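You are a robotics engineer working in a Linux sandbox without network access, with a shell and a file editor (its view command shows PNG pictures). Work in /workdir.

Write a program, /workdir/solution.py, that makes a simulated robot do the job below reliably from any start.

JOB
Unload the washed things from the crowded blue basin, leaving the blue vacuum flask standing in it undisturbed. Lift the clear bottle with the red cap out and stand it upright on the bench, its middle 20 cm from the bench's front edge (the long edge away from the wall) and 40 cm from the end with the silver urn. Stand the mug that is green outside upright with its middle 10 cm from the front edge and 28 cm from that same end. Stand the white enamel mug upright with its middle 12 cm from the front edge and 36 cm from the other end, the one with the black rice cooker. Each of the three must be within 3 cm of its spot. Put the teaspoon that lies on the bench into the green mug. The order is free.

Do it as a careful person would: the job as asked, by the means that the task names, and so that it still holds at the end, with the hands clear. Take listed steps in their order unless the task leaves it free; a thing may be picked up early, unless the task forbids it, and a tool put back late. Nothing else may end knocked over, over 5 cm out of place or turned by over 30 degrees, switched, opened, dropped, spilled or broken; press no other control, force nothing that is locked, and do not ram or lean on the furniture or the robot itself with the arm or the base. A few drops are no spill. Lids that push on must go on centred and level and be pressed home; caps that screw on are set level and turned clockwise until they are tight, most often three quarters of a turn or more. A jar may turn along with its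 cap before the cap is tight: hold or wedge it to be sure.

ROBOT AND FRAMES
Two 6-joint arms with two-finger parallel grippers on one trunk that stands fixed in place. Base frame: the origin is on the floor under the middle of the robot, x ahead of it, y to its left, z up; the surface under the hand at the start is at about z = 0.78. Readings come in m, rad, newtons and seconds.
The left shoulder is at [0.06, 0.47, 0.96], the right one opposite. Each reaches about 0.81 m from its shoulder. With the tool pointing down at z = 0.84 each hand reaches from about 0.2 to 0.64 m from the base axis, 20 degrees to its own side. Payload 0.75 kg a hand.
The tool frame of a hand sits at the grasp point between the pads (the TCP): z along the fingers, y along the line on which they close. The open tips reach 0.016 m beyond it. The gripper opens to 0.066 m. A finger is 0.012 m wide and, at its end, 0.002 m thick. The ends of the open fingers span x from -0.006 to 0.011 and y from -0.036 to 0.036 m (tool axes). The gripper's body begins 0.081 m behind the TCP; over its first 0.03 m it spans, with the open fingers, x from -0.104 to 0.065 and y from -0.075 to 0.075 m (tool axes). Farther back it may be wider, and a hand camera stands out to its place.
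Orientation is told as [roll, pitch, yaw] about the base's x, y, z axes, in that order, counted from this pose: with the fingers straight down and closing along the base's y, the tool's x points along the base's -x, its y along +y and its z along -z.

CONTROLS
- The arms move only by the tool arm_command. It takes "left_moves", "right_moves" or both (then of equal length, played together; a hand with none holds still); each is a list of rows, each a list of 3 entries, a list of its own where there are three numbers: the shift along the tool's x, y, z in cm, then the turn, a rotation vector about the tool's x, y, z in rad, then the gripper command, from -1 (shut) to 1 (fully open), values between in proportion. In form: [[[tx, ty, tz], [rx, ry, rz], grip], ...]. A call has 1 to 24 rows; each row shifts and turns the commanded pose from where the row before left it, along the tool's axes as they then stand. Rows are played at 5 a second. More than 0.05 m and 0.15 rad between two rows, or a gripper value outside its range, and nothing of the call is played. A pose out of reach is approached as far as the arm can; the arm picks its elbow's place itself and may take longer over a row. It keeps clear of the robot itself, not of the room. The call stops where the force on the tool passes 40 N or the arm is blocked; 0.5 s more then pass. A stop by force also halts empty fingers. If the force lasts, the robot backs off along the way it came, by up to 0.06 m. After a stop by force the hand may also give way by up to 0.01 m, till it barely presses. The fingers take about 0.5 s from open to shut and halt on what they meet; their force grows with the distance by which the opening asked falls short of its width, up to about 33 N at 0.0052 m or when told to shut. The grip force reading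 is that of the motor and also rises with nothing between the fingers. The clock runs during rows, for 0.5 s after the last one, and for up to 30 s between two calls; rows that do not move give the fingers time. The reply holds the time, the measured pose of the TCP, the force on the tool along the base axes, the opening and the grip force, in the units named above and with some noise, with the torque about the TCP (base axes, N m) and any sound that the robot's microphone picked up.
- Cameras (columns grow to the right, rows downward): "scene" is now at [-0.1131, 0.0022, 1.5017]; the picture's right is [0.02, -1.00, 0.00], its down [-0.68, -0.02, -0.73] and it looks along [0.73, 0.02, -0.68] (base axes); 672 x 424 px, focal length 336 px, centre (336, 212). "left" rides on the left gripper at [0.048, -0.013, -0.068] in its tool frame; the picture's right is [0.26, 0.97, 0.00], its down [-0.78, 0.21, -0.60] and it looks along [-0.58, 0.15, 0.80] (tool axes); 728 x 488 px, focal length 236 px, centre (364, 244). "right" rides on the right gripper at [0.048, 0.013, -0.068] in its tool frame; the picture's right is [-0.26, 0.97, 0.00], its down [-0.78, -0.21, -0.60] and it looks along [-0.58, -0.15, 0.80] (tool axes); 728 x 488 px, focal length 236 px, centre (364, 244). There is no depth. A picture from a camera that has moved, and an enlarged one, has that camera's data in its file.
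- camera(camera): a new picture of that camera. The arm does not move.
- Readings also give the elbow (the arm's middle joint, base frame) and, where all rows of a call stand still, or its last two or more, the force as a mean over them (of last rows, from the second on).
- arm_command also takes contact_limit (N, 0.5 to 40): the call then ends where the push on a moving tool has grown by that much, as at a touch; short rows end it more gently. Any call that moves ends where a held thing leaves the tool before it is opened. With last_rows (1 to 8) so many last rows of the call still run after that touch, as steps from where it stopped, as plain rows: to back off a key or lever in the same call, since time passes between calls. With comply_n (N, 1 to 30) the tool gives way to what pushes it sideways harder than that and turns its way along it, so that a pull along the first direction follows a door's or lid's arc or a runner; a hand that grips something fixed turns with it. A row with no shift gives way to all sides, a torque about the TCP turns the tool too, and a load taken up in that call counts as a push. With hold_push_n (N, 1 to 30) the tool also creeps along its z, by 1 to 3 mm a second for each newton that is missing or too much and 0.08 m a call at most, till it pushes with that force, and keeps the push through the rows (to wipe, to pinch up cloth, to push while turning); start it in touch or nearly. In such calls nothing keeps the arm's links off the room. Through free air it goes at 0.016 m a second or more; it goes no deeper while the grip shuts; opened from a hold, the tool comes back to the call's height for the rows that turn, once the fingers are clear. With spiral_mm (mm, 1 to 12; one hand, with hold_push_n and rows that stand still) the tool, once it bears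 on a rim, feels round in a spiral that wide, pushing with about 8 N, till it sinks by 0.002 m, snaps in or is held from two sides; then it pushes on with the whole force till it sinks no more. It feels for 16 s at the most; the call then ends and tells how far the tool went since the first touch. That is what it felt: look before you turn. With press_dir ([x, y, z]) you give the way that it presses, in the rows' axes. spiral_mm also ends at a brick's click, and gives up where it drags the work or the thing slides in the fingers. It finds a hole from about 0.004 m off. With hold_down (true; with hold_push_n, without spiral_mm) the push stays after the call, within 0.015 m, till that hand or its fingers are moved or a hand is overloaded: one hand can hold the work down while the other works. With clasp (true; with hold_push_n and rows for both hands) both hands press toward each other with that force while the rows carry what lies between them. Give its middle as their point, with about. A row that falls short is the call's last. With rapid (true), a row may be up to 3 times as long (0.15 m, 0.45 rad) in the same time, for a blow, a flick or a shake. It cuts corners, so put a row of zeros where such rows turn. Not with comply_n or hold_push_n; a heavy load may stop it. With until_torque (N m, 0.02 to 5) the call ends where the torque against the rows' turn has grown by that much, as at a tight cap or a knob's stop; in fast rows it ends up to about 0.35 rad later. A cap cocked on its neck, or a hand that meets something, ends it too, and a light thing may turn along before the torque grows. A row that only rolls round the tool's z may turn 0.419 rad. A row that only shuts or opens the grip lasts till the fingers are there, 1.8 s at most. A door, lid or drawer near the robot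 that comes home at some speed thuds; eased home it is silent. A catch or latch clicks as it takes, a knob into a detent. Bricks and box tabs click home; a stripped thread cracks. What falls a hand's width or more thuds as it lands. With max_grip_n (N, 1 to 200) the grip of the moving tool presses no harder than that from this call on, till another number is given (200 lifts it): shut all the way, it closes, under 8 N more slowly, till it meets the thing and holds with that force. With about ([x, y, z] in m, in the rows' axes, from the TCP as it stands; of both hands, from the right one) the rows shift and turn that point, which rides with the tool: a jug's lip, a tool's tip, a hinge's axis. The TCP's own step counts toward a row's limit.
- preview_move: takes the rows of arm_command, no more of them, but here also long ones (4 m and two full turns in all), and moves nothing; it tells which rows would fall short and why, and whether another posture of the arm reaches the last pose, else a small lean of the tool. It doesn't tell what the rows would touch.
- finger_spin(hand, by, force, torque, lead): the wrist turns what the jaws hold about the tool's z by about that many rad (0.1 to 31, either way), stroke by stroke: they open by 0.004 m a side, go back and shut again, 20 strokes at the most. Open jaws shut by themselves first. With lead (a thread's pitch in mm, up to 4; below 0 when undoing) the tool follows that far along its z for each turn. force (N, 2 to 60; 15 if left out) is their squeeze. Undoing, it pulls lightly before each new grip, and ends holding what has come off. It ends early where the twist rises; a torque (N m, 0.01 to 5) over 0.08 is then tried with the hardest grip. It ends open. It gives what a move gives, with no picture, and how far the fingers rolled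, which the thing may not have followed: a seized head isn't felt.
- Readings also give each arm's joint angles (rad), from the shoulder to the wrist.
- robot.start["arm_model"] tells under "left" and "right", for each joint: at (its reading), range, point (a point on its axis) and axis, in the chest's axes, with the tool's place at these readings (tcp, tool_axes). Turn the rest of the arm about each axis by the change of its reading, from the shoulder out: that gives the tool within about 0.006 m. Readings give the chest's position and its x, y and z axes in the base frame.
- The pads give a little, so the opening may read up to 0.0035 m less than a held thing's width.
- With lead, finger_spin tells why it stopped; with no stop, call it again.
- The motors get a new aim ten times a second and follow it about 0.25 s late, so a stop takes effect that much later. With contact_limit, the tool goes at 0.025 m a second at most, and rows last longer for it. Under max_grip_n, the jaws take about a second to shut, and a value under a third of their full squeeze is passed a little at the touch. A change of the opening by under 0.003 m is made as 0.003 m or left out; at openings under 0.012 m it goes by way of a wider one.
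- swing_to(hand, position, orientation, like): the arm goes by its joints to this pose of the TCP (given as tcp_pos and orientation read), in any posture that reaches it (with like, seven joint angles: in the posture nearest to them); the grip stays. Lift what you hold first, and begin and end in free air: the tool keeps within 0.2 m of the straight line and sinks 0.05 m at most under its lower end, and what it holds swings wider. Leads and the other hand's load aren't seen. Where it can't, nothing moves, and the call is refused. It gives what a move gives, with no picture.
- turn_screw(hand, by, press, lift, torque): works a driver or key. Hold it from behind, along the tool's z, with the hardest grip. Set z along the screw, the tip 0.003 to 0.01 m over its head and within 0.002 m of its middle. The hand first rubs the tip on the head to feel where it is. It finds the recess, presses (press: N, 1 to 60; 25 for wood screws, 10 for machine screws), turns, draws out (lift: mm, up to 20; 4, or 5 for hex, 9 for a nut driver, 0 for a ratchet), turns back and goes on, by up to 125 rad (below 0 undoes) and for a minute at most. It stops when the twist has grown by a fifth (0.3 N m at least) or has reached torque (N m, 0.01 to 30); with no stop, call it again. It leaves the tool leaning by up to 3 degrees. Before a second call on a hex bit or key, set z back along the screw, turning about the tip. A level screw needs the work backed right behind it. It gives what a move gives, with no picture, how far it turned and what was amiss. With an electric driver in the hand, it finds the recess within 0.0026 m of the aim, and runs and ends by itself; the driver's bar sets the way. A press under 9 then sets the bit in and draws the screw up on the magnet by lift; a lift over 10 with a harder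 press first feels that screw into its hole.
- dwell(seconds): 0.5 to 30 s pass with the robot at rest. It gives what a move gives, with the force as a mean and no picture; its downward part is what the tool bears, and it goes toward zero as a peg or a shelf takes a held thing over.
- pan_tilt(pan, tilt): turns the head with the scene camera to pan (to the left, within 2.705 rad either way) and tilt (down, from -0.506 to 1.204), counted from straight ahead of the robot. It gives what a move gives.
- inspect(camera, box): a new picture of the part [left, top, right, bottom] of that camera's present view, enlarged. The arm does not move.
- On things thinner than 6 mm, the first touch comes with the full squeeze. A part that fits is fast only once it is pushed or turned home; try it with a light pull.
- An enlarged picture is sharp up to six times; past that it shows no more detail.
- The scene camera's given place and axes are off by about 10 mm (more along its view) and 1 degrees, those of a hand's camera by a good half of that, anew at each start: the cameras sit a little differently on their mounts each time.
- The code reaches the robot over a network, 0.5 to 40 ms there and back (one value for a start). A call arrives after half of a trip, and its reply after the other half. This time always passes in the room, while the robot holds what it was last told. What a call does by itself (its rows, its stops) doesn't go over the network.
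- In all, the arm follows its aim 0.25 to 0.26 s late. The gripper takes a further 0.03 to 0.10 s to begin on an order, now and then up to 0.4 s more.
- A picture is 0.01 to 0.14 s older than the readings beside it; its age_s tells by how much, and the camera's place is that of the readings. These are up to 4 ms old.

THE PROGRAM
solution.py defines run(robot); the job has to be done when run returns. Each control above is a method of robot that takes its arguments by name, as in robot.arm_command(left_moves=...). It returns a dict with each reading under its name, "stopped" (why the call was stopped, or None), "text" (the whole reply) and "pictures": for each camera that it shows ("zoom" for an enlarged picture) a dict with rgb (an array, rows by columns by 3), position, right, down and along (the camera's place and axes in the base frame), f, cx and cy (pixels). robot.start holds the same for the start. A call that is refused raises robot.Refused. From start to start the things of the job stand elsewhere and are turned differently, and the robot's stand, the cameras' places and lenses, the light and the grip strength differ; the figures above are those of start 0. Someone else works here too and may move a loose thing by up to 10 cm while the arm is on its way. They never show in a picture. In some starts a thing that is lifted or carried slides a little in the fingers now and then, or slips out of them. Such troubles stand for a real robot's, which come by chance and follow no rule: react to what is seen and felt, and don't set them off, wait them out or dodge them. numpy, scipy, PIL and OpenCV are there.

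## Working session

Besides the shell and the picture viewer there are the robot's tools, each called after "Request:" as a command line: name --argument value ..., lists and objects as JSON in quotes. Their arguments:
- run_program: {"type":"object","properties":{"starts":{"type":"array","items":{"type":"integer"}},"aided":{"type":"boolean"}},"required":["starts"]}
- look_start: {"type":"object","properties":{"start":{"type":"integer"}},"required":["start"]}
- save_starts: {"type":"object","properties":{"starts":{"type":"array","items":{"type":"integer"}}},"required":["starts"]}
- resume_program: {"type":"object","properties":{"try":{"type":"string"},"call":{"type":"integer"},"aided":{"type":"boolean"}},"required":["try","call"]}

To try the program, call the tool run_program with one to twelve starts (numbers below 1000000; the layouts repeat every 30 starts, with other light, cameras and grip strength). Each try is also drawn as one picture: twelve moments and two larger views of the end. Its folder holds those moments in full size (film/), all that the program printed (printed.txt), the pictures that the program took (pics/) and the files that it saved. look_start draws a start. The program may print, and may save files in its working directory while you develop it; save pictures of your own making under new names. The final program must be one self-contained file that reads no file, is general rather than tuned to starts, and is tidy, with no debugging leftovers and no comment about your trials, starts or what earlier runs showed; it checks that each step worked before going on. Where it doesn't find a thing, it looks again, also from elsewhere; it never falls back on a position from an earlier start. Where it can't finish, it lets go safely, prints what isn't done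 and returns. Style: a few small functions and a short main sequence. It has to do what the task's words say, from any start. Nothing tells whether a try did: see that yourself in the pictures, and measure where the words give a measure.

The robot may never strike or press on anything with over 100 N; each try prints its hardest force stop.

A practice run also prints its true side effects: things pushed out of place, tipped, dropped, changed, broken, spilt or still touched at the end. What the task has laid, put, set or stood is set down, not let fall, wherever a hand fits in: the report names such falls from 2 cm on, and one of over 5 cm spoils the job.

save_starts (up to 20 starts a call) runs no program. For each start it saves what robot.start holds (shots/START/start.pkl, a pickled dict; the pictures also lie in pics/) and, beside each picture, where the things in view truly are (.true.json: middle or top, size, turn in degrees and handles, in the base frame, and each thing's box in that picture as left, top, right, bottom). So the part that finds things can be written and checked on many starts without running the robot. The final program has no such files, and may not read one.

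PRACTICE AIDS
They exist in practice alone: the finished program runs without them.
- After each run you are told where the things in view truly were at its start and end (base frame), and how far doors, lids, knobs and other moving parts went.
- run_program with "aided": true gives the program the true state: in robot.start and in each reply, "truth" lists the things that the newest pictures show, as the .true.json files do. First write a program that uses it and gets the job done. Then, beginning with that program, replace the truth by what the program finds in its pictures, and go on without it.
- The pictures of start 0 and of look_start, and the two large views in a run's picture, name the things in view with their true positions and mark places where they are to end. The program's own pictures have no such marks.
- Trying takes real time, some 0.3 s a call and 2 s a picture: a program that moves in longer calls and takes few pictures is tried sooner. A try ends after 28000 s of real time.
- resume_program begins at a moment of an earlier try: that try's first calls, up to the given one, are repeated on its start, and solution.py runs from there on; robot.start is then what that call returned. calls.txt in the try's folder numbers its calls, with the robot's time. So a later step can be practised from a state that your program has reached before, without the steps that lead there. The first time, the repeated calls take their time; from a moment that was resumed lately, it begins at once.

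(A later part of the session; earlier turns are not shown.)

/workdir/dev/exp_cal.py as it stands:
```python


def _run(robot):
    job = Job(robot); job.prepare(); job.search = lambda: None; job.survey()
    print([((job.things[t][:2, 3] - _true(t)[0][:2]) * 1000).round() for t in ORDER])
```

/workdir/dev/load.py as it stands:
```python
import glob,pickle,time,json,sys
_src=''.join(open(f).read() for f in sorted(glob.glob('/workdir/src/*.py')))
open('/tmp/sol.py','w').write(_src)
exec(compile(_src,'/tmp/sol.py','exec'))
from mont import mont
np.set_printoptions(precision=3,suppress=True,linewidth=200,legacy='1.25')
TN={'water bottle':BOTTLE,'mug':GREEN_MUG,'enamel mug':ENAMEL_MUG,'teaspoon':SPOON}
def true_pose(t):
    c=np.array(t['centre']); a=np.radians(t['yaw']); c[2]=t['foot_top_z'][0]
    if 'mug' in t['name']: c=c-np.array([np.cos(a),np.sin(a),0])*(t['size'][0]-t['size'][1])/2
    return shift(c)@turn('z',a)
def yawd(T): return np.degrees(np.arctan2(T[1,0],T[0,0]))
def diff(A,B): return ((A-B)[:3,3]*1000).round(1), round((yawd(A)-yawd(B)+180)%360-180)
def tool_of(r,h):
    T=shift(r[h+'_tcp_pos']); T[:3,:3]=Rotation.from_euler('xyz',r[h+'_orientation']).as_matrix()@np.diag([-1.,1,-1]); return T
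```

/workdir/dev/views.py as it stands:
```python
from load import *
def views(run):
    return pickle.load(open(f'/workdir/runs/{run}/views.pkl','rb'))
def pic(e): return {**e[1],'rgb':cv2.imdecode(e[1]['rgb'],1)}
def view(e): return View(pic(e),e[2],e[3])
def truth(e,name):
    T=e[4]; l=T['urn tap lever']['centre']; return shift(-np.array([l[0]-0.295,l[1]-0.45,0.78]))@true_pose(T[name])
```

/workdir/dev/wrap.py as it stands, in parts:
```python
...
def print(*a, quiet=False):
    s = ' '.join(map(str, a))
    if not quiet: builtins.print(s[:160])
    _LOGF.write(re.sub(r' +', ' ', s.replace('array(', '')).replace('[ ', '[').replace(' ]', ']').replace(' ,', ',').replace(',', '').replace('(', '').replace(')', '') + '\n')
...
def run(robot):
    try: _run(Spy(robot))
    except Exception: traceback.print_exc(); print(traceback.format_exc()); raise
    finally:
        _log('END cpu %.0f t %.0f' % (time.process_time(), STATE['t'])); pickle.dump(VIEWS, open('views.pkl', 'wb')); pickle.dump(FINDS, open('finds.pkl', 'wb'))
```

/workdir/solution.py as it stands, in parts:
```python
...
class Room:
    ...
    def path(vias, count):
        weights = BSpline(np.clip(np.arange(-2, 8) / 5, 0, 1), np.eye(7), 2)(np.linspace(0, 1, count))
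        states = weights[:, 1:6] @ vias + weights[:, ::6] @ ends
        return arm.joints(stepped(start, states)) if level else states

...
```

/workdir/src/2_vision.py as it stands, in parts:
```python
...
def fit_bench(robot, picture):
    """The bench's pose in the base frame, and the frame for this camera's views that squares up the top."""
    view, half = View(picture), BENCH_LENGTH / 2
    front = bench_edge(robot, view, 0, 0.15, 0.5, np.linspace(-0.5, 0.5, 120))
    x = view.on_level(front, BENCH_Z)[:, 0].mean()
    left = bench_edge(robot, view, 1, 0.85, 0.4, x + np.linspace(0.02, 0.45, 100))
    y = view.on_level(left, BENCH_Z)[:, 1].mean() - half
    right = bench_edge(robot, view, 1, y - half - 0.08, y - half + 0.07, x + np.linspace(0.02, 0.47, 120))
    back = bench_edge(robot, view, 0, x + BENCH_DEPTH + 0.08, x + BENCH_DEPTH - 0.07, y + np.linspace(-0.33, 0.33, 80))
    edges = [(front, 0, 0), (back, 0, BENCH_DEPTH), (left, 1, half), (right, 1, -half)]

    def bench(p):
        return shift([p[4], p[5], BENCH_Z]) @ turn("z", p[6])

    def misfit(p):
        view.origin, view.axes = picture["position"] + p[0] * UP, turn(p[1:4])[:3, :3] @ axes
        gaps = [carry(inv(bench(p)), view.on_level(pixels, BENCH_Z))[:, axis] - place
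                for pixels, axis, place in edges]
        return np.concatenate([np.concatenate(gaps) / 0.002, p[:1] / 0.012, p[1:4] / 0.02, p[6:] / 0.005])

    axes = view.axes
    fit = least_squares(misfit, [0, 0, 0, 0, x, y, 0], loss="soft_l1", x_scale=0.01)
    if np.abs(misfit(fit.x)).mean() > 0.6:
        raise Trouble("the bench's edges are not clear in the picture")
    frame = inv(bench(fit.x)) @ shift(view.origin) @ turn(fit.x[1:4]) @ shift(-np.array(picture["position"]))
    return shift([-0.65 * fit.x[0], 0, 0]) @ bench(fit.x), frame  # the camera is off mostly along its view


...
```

Request:
run_program --starts '[70,86,61,83]' --aided true

```text
start 70: the program crashed; ended at 16 s after 10 calls; force stops 0; side effects: none; picture: runs/018_start70/film.png
truly, at the start (base frame, m): water bottle middle [0.465, 0.047, 0.889], turned 180.0 degrees; tea bench top [0.635, 0.0, 0.78], turned -90.0 degrees; mug middle [0.565, 0.019, 0.831], turned -90.0 degrees; enamel mug middle [0.47, -0.093, 0.824], turned 90.0 degrees; teaspoon middle [0.418, 0.177, 0.787], turned -177.0 degrees; vacuum flask middle [0.575, -0.113, 0.91], turned -180.0 degrees; flask cup middle [0.575, -0.113, 1.016], turned 180.0 degrees; basin middle [0.52, -0.038, 0.855], turned -90.0 degrees; urn tap lever middle [0.62, 0.45, 0.953], turned to 0.0 degrees (shut 0.0, open 60.0)
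truly, at the end (base frame, m): water bottle middle [0.465, 0.047, 0.889], turned 180.0 degrees; mug middle [0.565, 0.019, 0.831], turned -90.0 degrees; enamel mug middle [0.47, -0.093, 0.824], turned 90.0 degrees; teaspoon middle [0.418, 0.177, 0.787], turned -177.0 degrees; vacuum flask middle [0.575, -0.113, 0.91], turned -180.0 degrees; urn tap lever middle [0.62, 0.45, 0.953], turned to 0.0 degrees (shut 0.0, open 60.0); urn lid middle [0.776, 0.45, 1.187], turned -90.0 degrees; rice cooker lid middle [0.748, -0.45, 0.995], turned -90.0 degrees
truly, parts that move: urn tap lever turns from 0 (shut) to 60 (open) degrees: 0 at the start, 0 to 0 on the way, 0 at the end
: _run(Spy(robot))
         ~~~~^^^^^^^^^^^^
  File "solution.py", line 1153, in _run
    job = Job(robot); job.prepare(); job.search = lambda: None; job.survey()
                      ~~~~~~~~~~~^^
  File "solution.py", line 833, in prepare
    bench, frame = fit_bench(self.robot, picture)
                   ~~~~~~~~~^^^^^^^^^^^^^^^^^^^^^
  File "solution.py", line 213, in fit_bench
    front = bench_edge(robot, view, 0, 0.15, 0.5, np.linspace(-0.5, 0.5, 120))
  File "solution.py", line 200, in bench_edge
    rise = gaussian_filter1d(view.sample(view.grey, points), 1.5, axis=1, order=1)
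                             ~~~~~~~~~~~^^^^^^^^^^^^^^^^^^^
  File "solution.py", line 135, in sample
    values = cv2.remap(np.float32(image), pixels, None, cv2.INTER_LINEAR, borderMode=cv2.BORDER_REPLICATE)
cv2.error: OpenCV(4.12.0) /io/opencv/modules/imgproc/src/imgwarp.cpp:1713: error: (-215:Assertion failed) dst.cols < SHRT_MAX && dst.rows < SHRT_MAX && src.cols < SHRT_MAX && src.rows < SHRT_MAX in function 'remap'

Traceback (most recent call last):
  File "solution.py", line 1146, in run
    try: _run(Spy(robot))
         ~~~~^^^^^^^^^^^^
  File "solution.py", line 1153, 
Traceback (most recent call last):
  File "solution.py", line 1146, in run
    try: _run(Spy(robot))
         ~~~~^^^^^^^^^^^^
  File "solution.py", line 1153, in _run
    job = Job(robot); job.prepare(); job.search = lambda: None; job.survey()
                      ~~~~~~~~~~~^^
  File "solution.py", line 833, in prepare
    bench, frame = fit_bench(self.robot, picture)
                   ~~~~~~~~~^^^^^^^^^^^^^^^^^^^^^
  File "solution.py", line 213, in fit_bench
    front = bench_edge(robot, view, 0, 0.15, 0.5, np.linspace(-0.5, 0.5, 120))
  File "solution.py", line 200, in bench_edge
    rise = gaussian_filter1d(view.sample(view.grey, points), 1.5, axis=1, order=1)
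                             ~~~~~~~~~~~^^^^^^^^^^^^^^^^^^^
  File "solution.py", line 135, in sample
    values = cv2.remap(np.float32(image), pixels, None, cv2.INTER_LINEAR, borderMode=cv2.BORDER_REPLICATE)
cv2.error: OpenCV(4.12.0) /io/opencv/modules/imgproc/src/imgwarp.cpp:1713: error: (-215:Assertion failed) dst.cols < SHRT_MAX && dst.rows < SHRT_MAX && src.cols < SHRT_MAX && src.rows < SHRT_MAX in function 'remap'

start 86: the program crashed; ended at 15 s after 10 calls; force stops 0; side effects: none; picture: runs/018_start86/film.png
truly, at the start (base frame, m): water bottle middle [0.329, -0.015, 0.889], turned 180.0 degrees; tea bench top [0.535, -0.1, 0.78], turned -90.0 degrees; mug middle [0.429, -0.043, 0.831], turned -90.0 degrees; enamel mug middle [0.334, -0.155, 0.824], turned 90.0 degrees; teaspoon middle [0.316, 0.129, 0.787], turned 179.0 degrees; vacuum flask middle [0.439, -0.175, 0.91], turned -180.0 degrees; flask cup middle [0.439, -0.175, 1.016], turned 180.0 degrees; basin middle [0.384, -0.1, 0.855], turned -90.0 degrees; urn tap lever middle [0.52, 0.35, 0.953], turned to 0.0 degrees (shut 0.0, open 60.0); water jug middle [0.649, 0.03, 0.885], turned -90.0 degrees; urn lid middle [0.676, 0.35, 1.187], turned -90.0 degrees; urn heat dial middle [0.567, 0.41, 0.831], turned to 180.0 degrees (shut 180.0, open 0.0)
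truly, at the end (base frame, m): water bottle middle [0.329, -0.015, 0.889], turned 180.0 degrees; tea bench top [0.535, -0.1, 0.78], turned -90.0 degrees; mug middle [0.429, -0.043, 0.831], turned -90.0 degrees; enamel mug middle [0.334, -0.155, 0.824], turned 90.0 degrees; teaspoon middle [0.316, 0.129, 0.787], turned 179.0 degrees; vacuum flask middle [0.439, -0.175, 0.91], turned -180.0 degrees; urn lid middle [0.676, 0.35, 1.187], turned -90.0 degrees; urn tap lever middle [0.52, 0.35, 0.953], turned to 0.0 degrees (shut 0.0, open 60.0); flask cup middle [0.439, -0.175, 1.016], turned 180.0 degrees; rice cooker lid middle [0.648, -0.55, 0.995], turned -90.0 degrees
truly, parts that move: urn tap lever turns from 0 (shut) to 60 (open) degrees: 0 at the start, 0 to 0 on the way, 0 at the end; urn heat dial turns from 180 (shut) to 0 (open) degrees: 180 at the start, 180 to 180 on the way, 180 at the end
: _run(Spy(robot))
         ~~~~^^^^^^^^^^^^
  File "solution.py", line 1153, in _run
    job = Job(robot); job.prepare(); job.search = lambda: None; job.survey()
                      ~~~~~~~~~~~^^
  File "solution.py", line 833, in prepare
    bench, frame = fit_bench(self.robot, picture)
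                   ~~~~~~~~~^^^^^^^^^^^^^^^^^^^^^
  File "solution.py", line 213, in fit_bench
    front = bench_edge(robot, view, 0, 0.15, 0.5, np.linspace(-0.5, 0.5, 120))
  File "solution.py", line 200, in bench_edge
    rise = gaussian_filter1d(view.sample(view.grey, points), 1.5, axis=1, order=1)
                             ~~~~~~~~~~~^^^^^^^^^^^^^^^^^^^
  File "solution.py", line 135, in sample
    values = cv2.remap(np.float32(image), pixels, None, cv2.INTER_LINEAR, borderMode=cv2.BORDER_REPLICATE)
cv2.error: OpenCV(4.12.0) /io/opencv/modules/imgproc/src/imgwarp.cpp:1713: error: (-215:Assertion failed) dst.cols < SHRT_MAX && dst.rows < SHRT_MAX && src.cols < SHRT_MAX && src.rows < SHRT_MAX in function 'remap'

Traceback (most recent call last):
  File "solution.py", line 1146, in run
    try: _run(Spy(robot))
         ~~~~^^^^^^^^^^^^
  File "solution.py", line 1153, 
Traceback (most recent call last):
  File "solution.py", line 1146, in run
    try: _run(Spy(robot))
         ~~~~^^^^^^^^^^^^
  File "solution.py", line 1153, in _run
    job = Job(robot); job.prepare(); job.search = lambda: None; job.survey()
                      ~~~~~~~~~~~^^
  File "solution.py", line 833, in prepare
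    bench, frame = fit_bench(self.robot, picture)
                   ~~~~~~~~~^^^^^^^^^^^^^^^^^^^^^
  File "solution.py", line 213, in fit_bench
    front = bench_edge(robot, view, 0, 0.15, 0.5, np.linspace(-0.5, 0.5, 120))
  File "solution.py", line 200, in bench_edge
    rise = gaussian_filter1d(view.sample(view.grey, points), 1.5, axis=1, order=1)
                             ~~~~~~~~~~~^^^^^^^^^^^^^^^^^^^
  File "solution.py", line 135, in sample
    values = cv2.remap(np.float32(image), pixels, None, cv2.INTER_LINEAR, borderMode=cv2.BORDER_REPLICATE)
cv2.error: OpenCV(4.12.0) /io/opencv/modules/imgproc/src/imgwarp.cpp:1713: error: (-215:Assertion failed) dst.cols < SHRT_MAX && dst.rows < SHRT_MAX && src.cols < SHRT_MAX && src.rows < SHRT_MAX in function 'remap'

start 61: the program crashed; ended at 15 s after 10 calls; force stops 0; side effects: none; picture: runs/018_start61/film.png
truly, at the start (base frame, m): water bottle middle [0.339, 0.035, 0.889], turned 180.0 degrees; tea bench top [0.535, -0.05, 0.78], turned -90.0 degrees; mug middle [0.439, 0.007, 0.831], turned -90.0 degrees; enamel mug middle [0.344, -0.105, 0.824], turned 90.0 degrees; teaspoon middle [0.291, 0.172, 0.787], turned -11.0 degrees; vacuum flask middle [0.449, -0.125, 0.91], turned 180.0 degrees; flask cup middle [0.449, -0.125, 1.016], turned 180.0 degrees; basin middle [0.394, -0.05, 0.855], turned -90.0 degrees; urn tap lever middle [0.52, 0.4, 0.953], turned to 0.0 degrees (shut 0.0, open 60.0); water jug middle [0.659, 0.08, 0.885], turned -90.0 degrees; urn lid middle [0.676, 0.4, 1.187], turned -90.0 degrees
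truly, at the end (base frame, m): water bottle middle [0.339, 0.035, 0.889], turned 180.0 degrees; tea bench top [0.535, -0.05, 0.78], turned -90.0 degrees; mug middle [0.439, 0.007, 0.831], turned -90.0 degrees; enamel mug middle [0.344, -0.105, 0.824], turned 90.0 degrees; teaspoon middle [0.291, 0.172, 0.787], turned -11.0 degrees; vacuum flask middle [0.449, -0.125, 0.91], turned 180.0 degrees; urn lid middle [0.676, 0.4, 1.187], turned -90.0 degrees; urn tap lever middle [0.52, 0.4, 0.953], turned to 0.0 degrees (shut 0.0, open 60.0); rice cooker lid middle [0.648, -0.5, 0.995], turned -90.0 degrees; flask cup middle [0.449, -0.125, 1.016], turned 180.0 degrees
truly, parts that move: urn tap lever turns from 0 (shut) to 60 (open) degrees: 0 at the start, 0 to 0 on the way, 0 at the end
: _run(Spy(robot))
         ~~~~^^^^^^^^^^^^
  File "solution.py", line 1153, in _run
    job = Job(robot); job.prepare(); job.search = lambda: None; job.survey()
                      ~~~~~~~~~~~^^
  File "solution.py", line 833, in prepare
    bench, frame = fit_bench(self.robot, picture)
                   ~~~~~~~~~^^^^^^^^^^^^^^^^^^^^^
  File "solution.py", line 213, in fit_bench
    front = bench_edge(robot, view, 0, 0.15, 0.5, np.linspace(-0.5, 0.5, 120))
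  File "solution.py", line 200, in bench_edge
    rise = gaussian_filter1d(view.sample(view.grey, points), 1.5, axis=1, order=1)
                             ~~~~~~~~~~~^^^^^^^^^^^^^^^^^^^
  File "solution.py", line 135, in sample
    values = cv2.remap(np.float32(image), pixels, None, cv2.INTER_LINEAR, borderMode=cv2.BORDER_REPLICATE)
cv2.error: OpenCV(4.12.0) /io/opencv/modules/imgproc/src/imgwarp.cpp:1713: error: (-215:Assertion failed) dst.cols < SHRT_MAX && dst.rows < SHRT_MAX && src.cols < SHRT_MAX && src.rows < SHRT_MAX in function 'remap'

Traceback (most recent call last):
  File "solution.py", line 1146, in run
    try: _run(Spy(robot))
         ~~~~^^^^^^^^^^^^
  File "solution.py", line 1153, 
Traceback (most recent call last):
  File "solution.py", line 1146, in run
    try: _run(Spy(robot))
         ~~~~^^^^^^^^^^^^
  File "solution.py", line 1153, in _run
    job = Job(robot); job.prepare(); job.search = lambda: None; job.survey()
                      ~~~~~~~~~~~^^
  File "solution.py", line 833, in prepare
    bench, frame = fit_bench(self.robot, picture)
                   ~~~~~~~~~^^^^^^^^^^^^^^^^^^^^^
  File "solution.py", line 213, in fit_bench
    front = bench_edge(robot, view, 0, 0.15, 0.5, np.linspace(-0.5, 0.5, 120))
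  File "solution.py", line 200, in bench_edge
    rise = gaussian_filter1d(view.sample(view.grey, points), 1.5, axis=1, order=1)
                             ~~~~~~~~~~~^^^^^^^^^^^^^^^^^^^
  File "solution.py", line 135, in sample
    values = cv2.remap(np.float32(image), pixels, None, cv2.INTER_LINEAR, borderMode=cv2.BORDER_REPLICATE)
cv2.error: OpenCV(4.12.0) /io/opencv/modules/imgproc/src/imgwarp.cpp:1713: error: (-215:Assertion failed) dst.cols < SHRT_MAX && dst.rows < SHRT_MAX && src.cols < SHRT_MAX && src.rows < SHRT_MAX in function 'remap'

start 83: the program crashed; ended at 16 s after 10 calls; force stops 0; side effects: none; picture: runs/018_start83/film.png
truly, at the start (base frame, m): water bottle middle [0.465, 0.059, 0.889], turned 180.0 degrees; tea bench top [0.635, 0.0, 0.78], turned -90.0 degrees; mug middle [0.565, 0.031, 0.831], turned -90.0 degrees; enamel mug middle [0.47, -0.081, 0.824], turned 90.0 degrees; teaspoon middle [0.412, 0.246, 0.787], turned 172.0 degrees; vacuum flask middle [0.575, -0.101, 0.91], turned 180.0 degrees; flask cup middle [0.575, -0.101, 1.016], turned 180.0 degrees; basin middle [0.52, -0.026, 0.855], turned -90.0 degrees; urn tap lever middle [0.62, 0.45, 0.953], turned to 0.0 degrees (shut 0.0, open 60.0)
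truly, at the end (base frame, m): water bottle middle [0.465, 0.059, 0.889], turned 180.0 degrees; tea bench top [0.635, 0.0, 0.78], turned -90.0 degrees; mug middle [0.565, 0.031, 0.831], turned -90.0 degrees; enamel mug middle [0.47, -0.081, 0.824], turned 90.0 degrees; teaspoon middle [0.412, 0.246, 0.787], turned 172.0 degrees; vacuum flask middle [0.575, -0.101, 0.91], turned 180.0 degrees; urn tap lever middle [0.62, 0.45, 0.953], turned to 0.0 degrees (shut 0.0, open 60.0); urn lid middle [0.776, 0.45, 1.187], turned -90.0 degrees
truly, parts that move: urn tap lever turns from 0 (shut) to 60 (open) degrees: 0 at the start, 0 to 0 on the way, 0 at the end
: _run(Spy(robot))
         ~~~~^^^^^^^^^^^^
  File "solution.py", line 1153, in _run
    job = Job(robot); job.prepare(); job.search = lambda: None; job.survey()
                      ~~~~~~~~~~~^^
  File "solution.py", line 833, in prepare
    bench, frame = fit_bench(self.robot, picture)
                   ~~~~~~~~~^^^^^^^^^^^^^^^^^^^^^
  File "solution.py", line 213, in fit_bench
    front = bench_edge(robot, view, 0, 0.15, 0.5, np.linspace(-0.5, 0.5, 120))
  File "solution.py", line 200, in bench_edge
    rise = gaussian_filter1d(view.sample(view.grey, points), 1.5, axis=1, order=1)
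                             ~~~~~~~~~~~^^^^^^^^^^^^^^^^^^^
  File "solution.py", line 135, in sample
    values = cv2.remap(np.float32(image), pixels, None, cv2.INTER_LINEAR, borderMode=cv2.BORDER_REPLICATE)
cv2.error: OpenCV(4.12.0) /io/opencv/modules/imgproc/src/imgwarp.cpp:1713: error: (-215:Assertion failed) dst.cols < SHRT_MAX && dst.rows < SHRT_MAX && src.cols < SHRT_MAX && src.rows < SHRT_MAX in function 'remap'

Traceback (most recent call last):
  File "solution.py", line 1146, in run
    try: _run(Spy(robot))
         ~~~~^^^^^^^^^^^^
  File "solution.py", line 1153, 
Traceback (most recent call last):
  File "solution.py", line 1146, in run
    try: _run(Spy(robot))
         ~~~~^^^^^^^^^^^^
  File "solution.py", line 1153, in _run
    job = Job(robot); job.prepare(); job.search = lambda: None; job.survey()
                      ~~~~~~~~~~~^^
  File "solution.py", line 833, in prepare
    bench, frame = fit_bench(self.robot, picture)
                   ~~~~~~~~~^^^^^^^^^^^^^^^^^^^^^
  File "solution.py", line 213, in fit_bench
    front = bench_edge(robot, view, 0, 0.15, 0.5, np.linspace(-0.5, 0.5, 120))
  File "solution.py", line 200, in bench_edge
    rise = gaussian_filter1d(view.sample(view.grey, points), 1.5, axis=1, order=1)
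                             ~~~~~~~~~~~^^^^^^^^^^^^^^^^^^^
  File "solution.py", line 135, in sample
    values = cv2.remap(np.float32(image), pixels, None, cv2.INTER_LINEAR, borderMode=cv2.BORDER_REPLICATE)
cv2.error: OpenCV(4.12.0) /io/opencv/modules/imgproc/src/imgwarp.cpp:1713: error: (-215:Assertion failed) dst.cols < SHRT_MAX && dst.rows < SHRT_MAX && src.cols < SHRT_MAX && src.rows < SHRT_MAX in function 'remap'
```

```bash
cd /workdir
sed -i 's/np.linspace(-0.5, 0.5, 120)/np.linspace(-0.5, 0.5, 90)/; s/np.linspace(0.02, 0.45, 100)/np.linspace(0.02, 0.45, 70)/; s/np.linspace(0.02, 0.47, 120)/np.linspace(0.02, 0.47, 100)/; s/np.linspace(-0.33, 0.33, 80)/np.linspace(-0.33, 0.33, 60)/' src/2_vision.py
sed -i 's/    except Exception: traceback.print_exc(); print(traceback.format_exc()); raise/    except Exception: print(traceback.format_exc(), quiet=True); raise/' dev/wrap.py
cat > /tmp/a.py <<'E'
import sys; sys.path.insert(0,'/workdir/dev')
from views import *
for s in (70,86):
    V=views(f'017_start{s}'); P=pic(V[2])
    class R:
        def inspect(s,camera,box): print(box,end=''); return {'pictures':{'zoom':P}}
    print(fit_bench(R(),P)[0][:3,3])
E
python /tmp/a.py; cat src/*.py dev/wrap.py dev/exp_cal.py > solution.py
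```

```text
[375, 244, 493, 264][266, 248, 387, 269][154, 253, 278, 273][98, 217, 136, 270][121, 188, 154, 232][139, 163, 169, 202][498, 210, 532, 253][471, 168, 514, 225][459, 150, 486, 183][323, 135, 392, 152][264, 136, 336, 153][238, 137, 278, 153][ 0.331 -0.002  0.78 ]
[393, 289, 545, 312][247, 296, 404, 320][96, 304, 258, 328][79, 250, 121, 319][105, 208, 141, 264][125, 174, 157, 222][606, 246, 646, 293][556, 179, 621, 261][541, 160, 571, 194][362, 132, 448, 151][305, 135, 374, 154][248, 138, 318, 156][ 0.22  -0.086  0.78 ]
```

Request:
run_program --starts '[70,86,61]' --aided true

```text
start 70: the program ran to its end; ended at 17 s after 25 calls; force stops 0; side effects: none; picture: runs/019_start70/film.png
truly, at the start (base frame, m): water bottle middle [0.465, 0.047, 0.889], turned 180.0 degrees; tea bench top [0.635, 0.0, 0.78], turned -90.0 degrees; mug middle [0.565, 0.019, 0.831], turned -90.0 degrees; enamel mug middle [0.47, -0.093, 0.824], turned 90.0 degrees; teaspoon middle [0.418, 0.177, 0.787], turned -177.0 degrees; vacuum flask middle [0.575, -0.113, 0.91], turned -180.0 degrees; flask cup middle [0.575, -0.113, 1.016], turned 180.0 degrees; basin middle [0.52, -0.038, 0.855], turned -90.0 degrees; urn tap lever middle [0.62, 0.45, 0.953], turned to 0.0 degrees (shut 0.0, open 60.0)
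truly, at the end (base frame, m): water bottle middle [0.465, 0.047, 0.889], turned 180.0 degrees; mug middle [0.565, 0.019, 0.831], turned -90.0 degrees; enamel mug middle [0.47, -0.093, 0.824], turned 90.0 degrees; teaspoon middle [0.418, 0.177, 0.787], turned -177.0 degrees; vacuum flask middle [0.575, -0.113, 0.91], turned -180.0 degrees; urn tap lever middle [0.62, 0.45, 0.953], turned to 0.0 degrees (shut 0.0, open 60.0); urn lid middle [0.776, 0.45, 1.187], turned -90.0 degrees; rice cooker lid middle [0.748, -0.45, 0.995], turned -90.0 degrees
truly, parts that move: urn tap lever turns from 0 (shut) to 60 (open) degrees: 0 at the start, 0 to 0 on the way, 0 at the end
[array([-0.,  4.]), array([3., 2.]), array([1., 5.]), array([-1.,  3.])]

start 86: the program ran to its end; ended at 17 s after 25 calls; force stops 0; side effects: none; picture: runs/019_start86/film.png
truly, at the start (base frame, m): water bottle middle [0.329, -0.015, 0.889], turned 180.0 degrees; tea bench top [0.535, -0.1, 0.78], turned -90.0 degrees; mug middle [0.429, -0.043, 0.831], turned -90.0 degrees; enamel mug middle [0.334, -0.155, 0.824], turned 90.0 degrees; teaspoon middle [0.316, 0.129, 0.787], turned 179.0 degrees; vacuum flask middle [0.439, -0.175, 0.91], turned -180.0 degrees; flask cup middle [0.439, -0.175, 1.016], turned 180.0 degrees; basin middle [0.384, -0.1, 0.855], turned -90.0 degrees; urn tap lever middle [0.52, 0.35, 0.953], turned to 0.0 degrees (shut 0.0, open 60.0); water jug middle [0.649, 0.03, 0.885], turned -90.0 degrees; urn lid middle [0.676, 0.35, 1.187], turned -90.0 degrees; urn heat dial middle [0.567, 0.41, 0.831], turned to 180.0 degrees (shut 180.0, open 0.0)
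truly, at the end (base frame, m): water bottle middle [0.329, -0.015, 0.889], turned 180.0 degrees; tea bench top [0.535, -0.1, 0.78], turned -90.0 degrees; mug middle [0.429, -0.043, 0.831], turned -90.0 degrees; enamel mug middle [0.334, -0.155, 0.824], turned 90.0 degrees; teaspoon middle [0.316, 0.129, 0.787], turned 179.0 degrees; vacuum flask middle [0.439, -0.175, 0.91], turned -180.0 degrees; urn lid middle [0.676, 0.35, 1.187], turned -90.0 degrees; urn tap lever middle [0.52, 0.35, 0.953], turned to 0.0 degrees (shut 0.0, open 60.0); flask cup middle [0.439, -0.175, 1.016], turned 180.0 degrees; rice cooker lid middle [0.648, -0.55, 0.995], turned -90.0 degrees
truly, parts that move: urn tap lever turns from 0 (shut) to 60 (open) degrees: 0 at the start, 0 to 0 on the way, 0 at the end; urn heat dial turns from 180 (shut) to 0 (open) degrees: 180 at the start, 180 to 180 on the way, 180 at the end
[array([-0.,  0.]), array([ 1., -0.]), array([-1.,  1.]), array([-1.,  1.])]

start 61: the program ran to its end; ended at 17 s after 25 calls; force stops 0; side effects: none; picture: runs/019_start61/film.png
truly, at the start (base frame, m): water bottle middle [0.339, 0.035, 0.889], turned 180.0 degrees; tea bench top [0.535, -0.05, 0.78], turned -90.0 degrees; mug middle [0.439, 0.007, 0.831], turned -90.0 degrees; enamel mug middle [0.344, -0.105, 0.824], turned 90.0 degrees; teaspoon middle [0.291, 0.172, 0.787], turned -11.0 degrees; vacuum flask middle [0.449, -0.125, 0.91], turned 180.0 degrees; flask cup middle [0.449, -0.125, 1.016], turned 180.0 degrees; basin middle [0.394, -0.05, 0.855], turned -90.0 degrees; urn tap lever middle [0.52, 0.4, 0.953], turned to 0.0 degrees (shut 0.0, open 60.0); water jug middle [0.659, 0.08, 0.885], turned -90.0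 degrees; urn lid middle [0.676, 0.4, 1.187], turned -90.0 degrees
truly, at the end (base frame, m): water bottle middle [0.339, 0.035, 0.889], turned 180.0 degrees; tea bench top [0.535, -0.05, 0.78], turned -90.0 degrees; mug middle [0.439, 0.007, 0.831], turned -90.0 degrees; enamel mug middle [0.344, -0.105, 0.824], turned 90.0 degrees; teaspoon middle [0.291, 0.172, 0.787], turned -11.0 degrees; vacuum flask middle [0.449, -0.125, 0.91], turned 180.0 degrees; urn lid middle [0.676, 0.4, 1.187], turned -90.0 degrees; urn tap lever middle [0.52, 0.4, 0.953], turned to 0.0 degrees (shut 0.0, open 60.0); rice cooker lid middle [0.648, -0.5, 0.995], turned -90.0 degrees; flask cup middle [0.449, -0.125, 1.016], turned 180.0 degrees
truly, parts that move: urn tap lever turns from 0 (shut) to 60 (open) degrees: 0 at the start, 0 to 0 on the way, 0 at the end
[array([-0., -0.]), array([ 2., -1.]), array([-1.,  1.]), array([ 2., -1.])]
```

```bash
cd /workdir; cat > solution.py <<'E'
import numpy as np
def run(robot):
    out=[]
    def cmd(tag,z=0,g=-1,n=2,**k):
        r=robot.arm_command(left_moves=[[[0,0,z/n],[0,0,0],g]]*n,**k)
        out.append(f"{tag}:{r['left_opening']}/{r['left_finger_force']}"+(str(r['stopped']) if r['stopped'] else ''))
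        return r
    for phase in range(2):
        cmd('full'); cmd('full')
        for f in (15,8,4): cmd(f'f{f}',max_grip_n=f)
        cmd('full',max_grip_n=200)
        robot.camera(camera='left')
        if phase==0: cmd('lift',z=-3,n=4)
    cmd('down',z=2.5,n=4); cmd('open',g=0); cmd('up',z=-4,g=0,n=4); cmd('EMPTY')
    for f in (15,8,4): cmd(f'f{f}',max_grip_n=f)
    robot.camera(camera='left')
    print(*out)
E
```

```text
(no output)
```

Request:
resume_program --try "017_start86" --call 222

```text
start 86: the program ran to its end; ended at 483 s after 23 calls; force stops 0; side effects: none; picture: runs/020_start86/film.png
truly, at the start (base frame, m): water bottle middle [0.329, -0.015, 0.889], turned 180.0 degrees; tea bench top [0.535, -0.1, 0.78], turned -90.0 degrees; mug middle [0.429, -0.043, 0.831], turned -90.0 degrees; enamel mug middle [0.334, -0.155, 0.824], turned 90.0 degrees; teaspoon middle [0.316, 0.129, 0.787], turned 179.0 degrees; vacuum flask middle [0.439, -0.175, 0.91], turned -180.0 degrees; flask cup middle [0.439, -0.175, 1.016], turned 180.0 degrees; basin middle [0.384, -0.1, 0.855], turned -90.0 degrees; urn tap lever middle [0.52, 0.35, 0.953], turned to 0.0 degrees (shut 0.0, open 60.0); water jug middle [0.649, 0.03, 0.885], turned -90.0 degrees; urn lid middle [0.676, 0.35, 1.187], turned -90.0 degrees; urn heat dial middle [0.567, 0.41, 0.831], turned to 180.0 degrees (shut 180.0, open 0.0)
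truly, at the end (base frame, m): water bottle middle [0.422, 0.163, 0.885], turned -165.0 degrees; tea bench top [0.535, -0.1, 0.78], turned -90.0 degrees; mug middle [0.323, 0.27, 0.827], turned -75.0 degrees; enamel mug middle [0.35, -0.385, 0.82], turned -15.0 degrees; teaspoon middle [0.298, 0.448, 0.787], turned -140.0 degrees; vacuum flask middle [0.439, -0.175, 0.91], turned 180.0 degrees; urn heat dial middle [0.567, 0.41, 0.831], turned to 180.0 degrees (shut 180.0, open 0.0); urn tap lever middle [0.52, 0.35, 0.953], turned to 0.0 degrees (shut 0.0, open 60.0); urn middle [0.65, 0.35, 0.975], turned -90.0 degrees; flask cup middle [0.439, -0.175, 1.016], turned 180.0 degrees; rice cooker lid middle [0.648, -0.55, 0.995], turned -90.0 degrees
truly, parts that move: urn tap lever turns from 0 (shut) to 60 (open) degrees: 0 at the start, 0 to 0 on the way, 0 at the end; urn heat dial turns from 180 (shut) to 0 (open) degrees: 180 at the start, 180 to 180 on the way, 180 at the end; rice cooker heat dial turns from 210 (shut) to 0 (open) degrees: 210 at the start, 210 to 210 on the way, 210 at the end
full:0.0/23.9 full:0.0/23.9 f15:0.0/23.8 f8:0.0/23.7 f4:0.0/23.9 full:0.0/24.2 lift:0.0/23.8 full:0.0/23.8 full:0.0/23.8 f15:0.0/24.0 f8:0.0/23.9 f4:0.0/23.6 full:0.0/24.2 down:0.0/23.9 open:0.033/0.1 up:0.033/0.0 EMPTY:0.0/23.9 f15:0.0/23.6 f8:0.0/24.3 f4:0.0/23.8
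```

```bash
cd /workdir && ls runs/020_start86/pics/*.png | tail -4; python - <<'E'
import cv2,glob,numpy as np
f=sorted(glob.glob('/workdir/runs/020_start86/pics/*left.png'))[-3:]
cv2.imwrite('/tmp/m.png',np.hstack([cv2.imread(x)[:,130:600] for x in f]))
E
```

```text
runs/020_start86/pics/268_left.png
runs/020_start86/pics/277_left.png
runs/020_start86/pics/285_left.png
```

View /tmp/m.png

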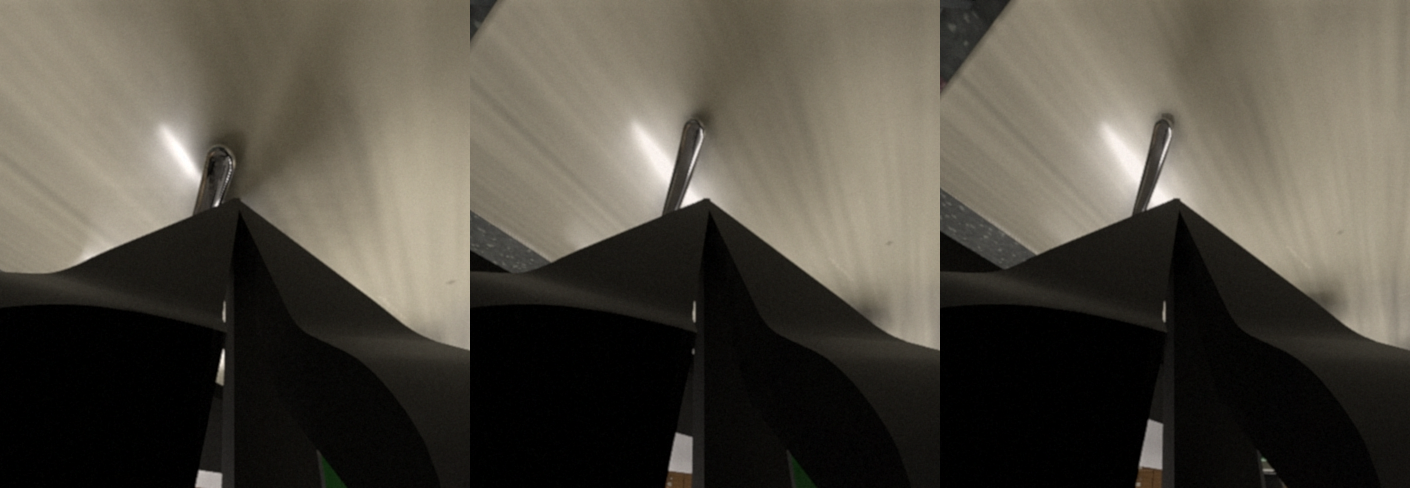

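```bash
cd /workdir && grep -A5 "^#97 touch" runs/017_start76/log.txt | cut -c1-120; for s in 70 83; do grep -B6 -A3 "arm_command" runs/017_start$s/log.txt | cut -c1-130|grep -v "^the"; done; for f in runs/01[167]_*/log.txt; do awk '/MOVE/{sp=($3=="teaspoon"); x=$8; l=$16} sp&&/ grip 0 /{printf "%s:%s ", substr(x,2), $4}' $f; done
```

```text
#97 touch True [0.021 0.299 0.016] [0.4 -0.8 13.2]
#97 steps ['23.3/6' '20.9/6' '18.6/7' '16.6/6' '16.1/9' '16.1/13']
#100 go [0.021 0.299 0.018] err [-0.7 1.4 -1.7 0.5 0.2 -0.2] op 0.03
#101 grip 0 0.0032 [3.6 -1.6 -0.2]
#102 go [0.02 0.3 0.051] err [-1.2 1.3 -4.4 0.5 0.5 0.1] op 0.0
#103 grip 0.03 0.03 [-2.7 1.7 -10.7]
#91 v34 CLOSE teaspoon 0.62 [0.09 0.186 0.] -177 true [0.093 0.177 0.] -177.0 0
#92 go [0.101 0.187 0.025] err [0.5 -0.1 0.3 0.1 -0.2 0.2] op 0.03
#96 touch True [0.102 0.187 0.02] [-13.1 11.6 14.4]
#96 steps ['22.6/6' '20.5/7' '20.4/10' '20.4/14']
#99 go [0.102 0.187 0.022] err [-0.6 0.6 -1.9 0.3 0.2 0.3] op 0.0297
#100 grip 0 0.0057 [0.3 -0.2 -0.6]
 #101 arm_command ['stopped in row 4 left hand: the held thing left the tool; the commanded pose is now the measured one'] [0.887 
#102 grip 0.03 0.03 [1.3 -2.2 0.7]
#103 go [0.057 0.191 0.076] err [-1. 2.3 -5.5 1. 0.6 0.2] op 0.03
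#223 v60 CLOSE teaspoon 0.58 [0.09 0.523 0.] -122 true [0.086 0.53 -0.004] -122.0 18
#224 go [0.112 0.559 0.025] err [1.3 -0.2 -1.5 -0.3 -0.2 -0.2] op 0.0298
#229 touch True [0.114 0.558 0.017] [7.6 2.7 12.4]
#229 steps ['22.4/5' '20.4/6' '19.5/6' '17.3/7' '17.1/12']
#232 go [0.114 0.558 0.019] err [0. -0.8 -0.8 -0.2 0.2 -0.1] op 0.0298
#233 grip 0 0.0071 [5.5 1.6 0.9]
 #234 arm_command ['stopped in row 4 left hand: the held thing left the tool; the commanded pose is now the measured one'] [-0.297
#235 grip 0.03 0.0301 [-2.0 0.3 -0.3]
#236 go [0.115 0.568 0.088] err [-3.1 -0. -5.9 -0.4 0.9 -0.1] op 0.0301
-0.041:0.008 -0.012:0.0065 -0.047:0.008 -0.012:0.0062 -0.042:0.0076 -0.042:0.0076 -0.012:0.0061 -0.042:0.007 0.008:0.0043 -0.047:0.0072 -0.041:0.0 -0.041:0.0 -0.041:0.0 -0.041:0.0 -0.041:0.0 -0.041:0.0 -0.041:0.0 -0.041:0.0 -0.041:0.0 -0.041:0.0 -0.041:0.0 -0.041:0.0 -0.041:0.0 -0.041:0.0 -0.041:0.0 0.012:0.0042 -0.047:0.0077 -0.048:0.007 -0.028:0.0 0.006:0.0043 -0.046:0.0073 -0.012:0.0054 -0.047:0.0072 0.008:0.0019 -0.042:0.0076 0.008:0.0041 -0.042:0.0068 -0.012:0.006 -0.042:0.0 -0.042:0.008 -0.012:0.0057 0.011:0.0043 -0.047:0.007 -0.047:0.008 0.008:0.0032 0.012:0.0 -0.017:0.0057 -0.047:0.0072 -0.042:0.0076 0.014:0.0015 -0.042:0.0071 -0.046:0.0071 0.008:0.004 -0.042:0.0 -0.042:0.0079 -0.042:0.0082 
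```

Request:
resume_program --try "017_start76" --call 101

```text
start 76: the program ran to its end; ended at 277 s after 23 calls; force stops 0; side effects: none; picture: runs/021_start76/film.png
truly, at the start (base frame, m): water bottle middle [0.465, 0.005, 0.889], turned 180.0 degrees; tea bench top [0.635, -0.1, 0.78], turned -90.0 degrees; mug middle [0.565, -0.023, 0.831], turned -90.0 degrees; enamel mug middle [0.47, -0.135, 0.824], turned 90.0 degrees; teaspoon middle [0.349, 0.211, 0.787], turned -87.0 degrees; vacuum flask middle [0.575, -0.155, 0.91], turned -180.0 degrees; flask cup middle [0.575, -0.155, 1.016], turned 180.0 degrees; basin middle [0.52, -0.08, 0.855], turned -90.0 degrees; urn tap lever middle [0.62, 0.35, 0.953], turned to 0.0 degrees (shut 0.0, open 60.0)
truly, at the end (base frame, m): water bottle middle [0.465, 0.005, 0.889], turned 180.0 degrees; tea bench top [0.635, -0.1, 0.78], turned -90.0 degrees; mug middle [0.565, -0.023, 0.831], turned -90.0 degrees; enamel mug middle [0.47, -0.135, 0.824], turned 90.0 degrees; teaspoon middle [0.373, 0.226, 0.787], turned -58.0 degrees; vacuum flask middle [0.575, -0.155, 0.91], turned -180.0 degrees; urn tap lever middle [0.62, 0.35, 0.953], turned to 0.0 degrees (shut 0.0, open 60.0); basin middle [0.52, -0.08, 0.855], turned -90.0 degrees; urn heat dial middle [0.667, 0.41, 0.831], turned to 180.0 degrees (shut 180.0, open 0.0); flask cup middle [0.575, -0.155, 1.016], turned 180.0 degrees
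truly, parts that move: urn tap lever turns from 0 (shut) to 60 (open) degrees: 0 at the start, 0 to 0 on the way, 0 at the end; urn heat dial turns from 180 (shut) to 0 (open) degrees: 180 at the start, 180 to 180 on the way, 180 at the end; rice cooker heat dial turns from 210 (shut) to 0 (open) degrees: 210 at the start, 210 to 210 on the way, 210 at the end
full:0.0/32.9 full:0.0/32.9 f15:0.0/32.6 f8:0.0/32.7 f4:0.0/32.6 full:0.0/32.7 lift:0.0/32.5 full:0.0/32.3 full:0.0/33.1 f15:0.0/32.2 f8:0.0/32.2 f4:0.0/32.8 full:0.0/32.6 down:0.0/32.6 open:0.033/0.0 up:0.033/0.1 EMPTY:0.0/25.6 f15:0.0/26.1 f8:0.0/26.1 f4:0.0/26.0
```

```bash
cd /workdir && python - <<'E'
import cv2,glob,numpy as np
f=sorted(glob.glob('/workdir/runs/021_start76/pics/*left.png'))[-3:]
cv2.imwrite('/tmp/m.png',cv2.resize(np.hstack([cv2.imread(x)[:380,130:600] for x in f]),None,fx=.8,fy=.8))
E
```

```text
(no output)
```

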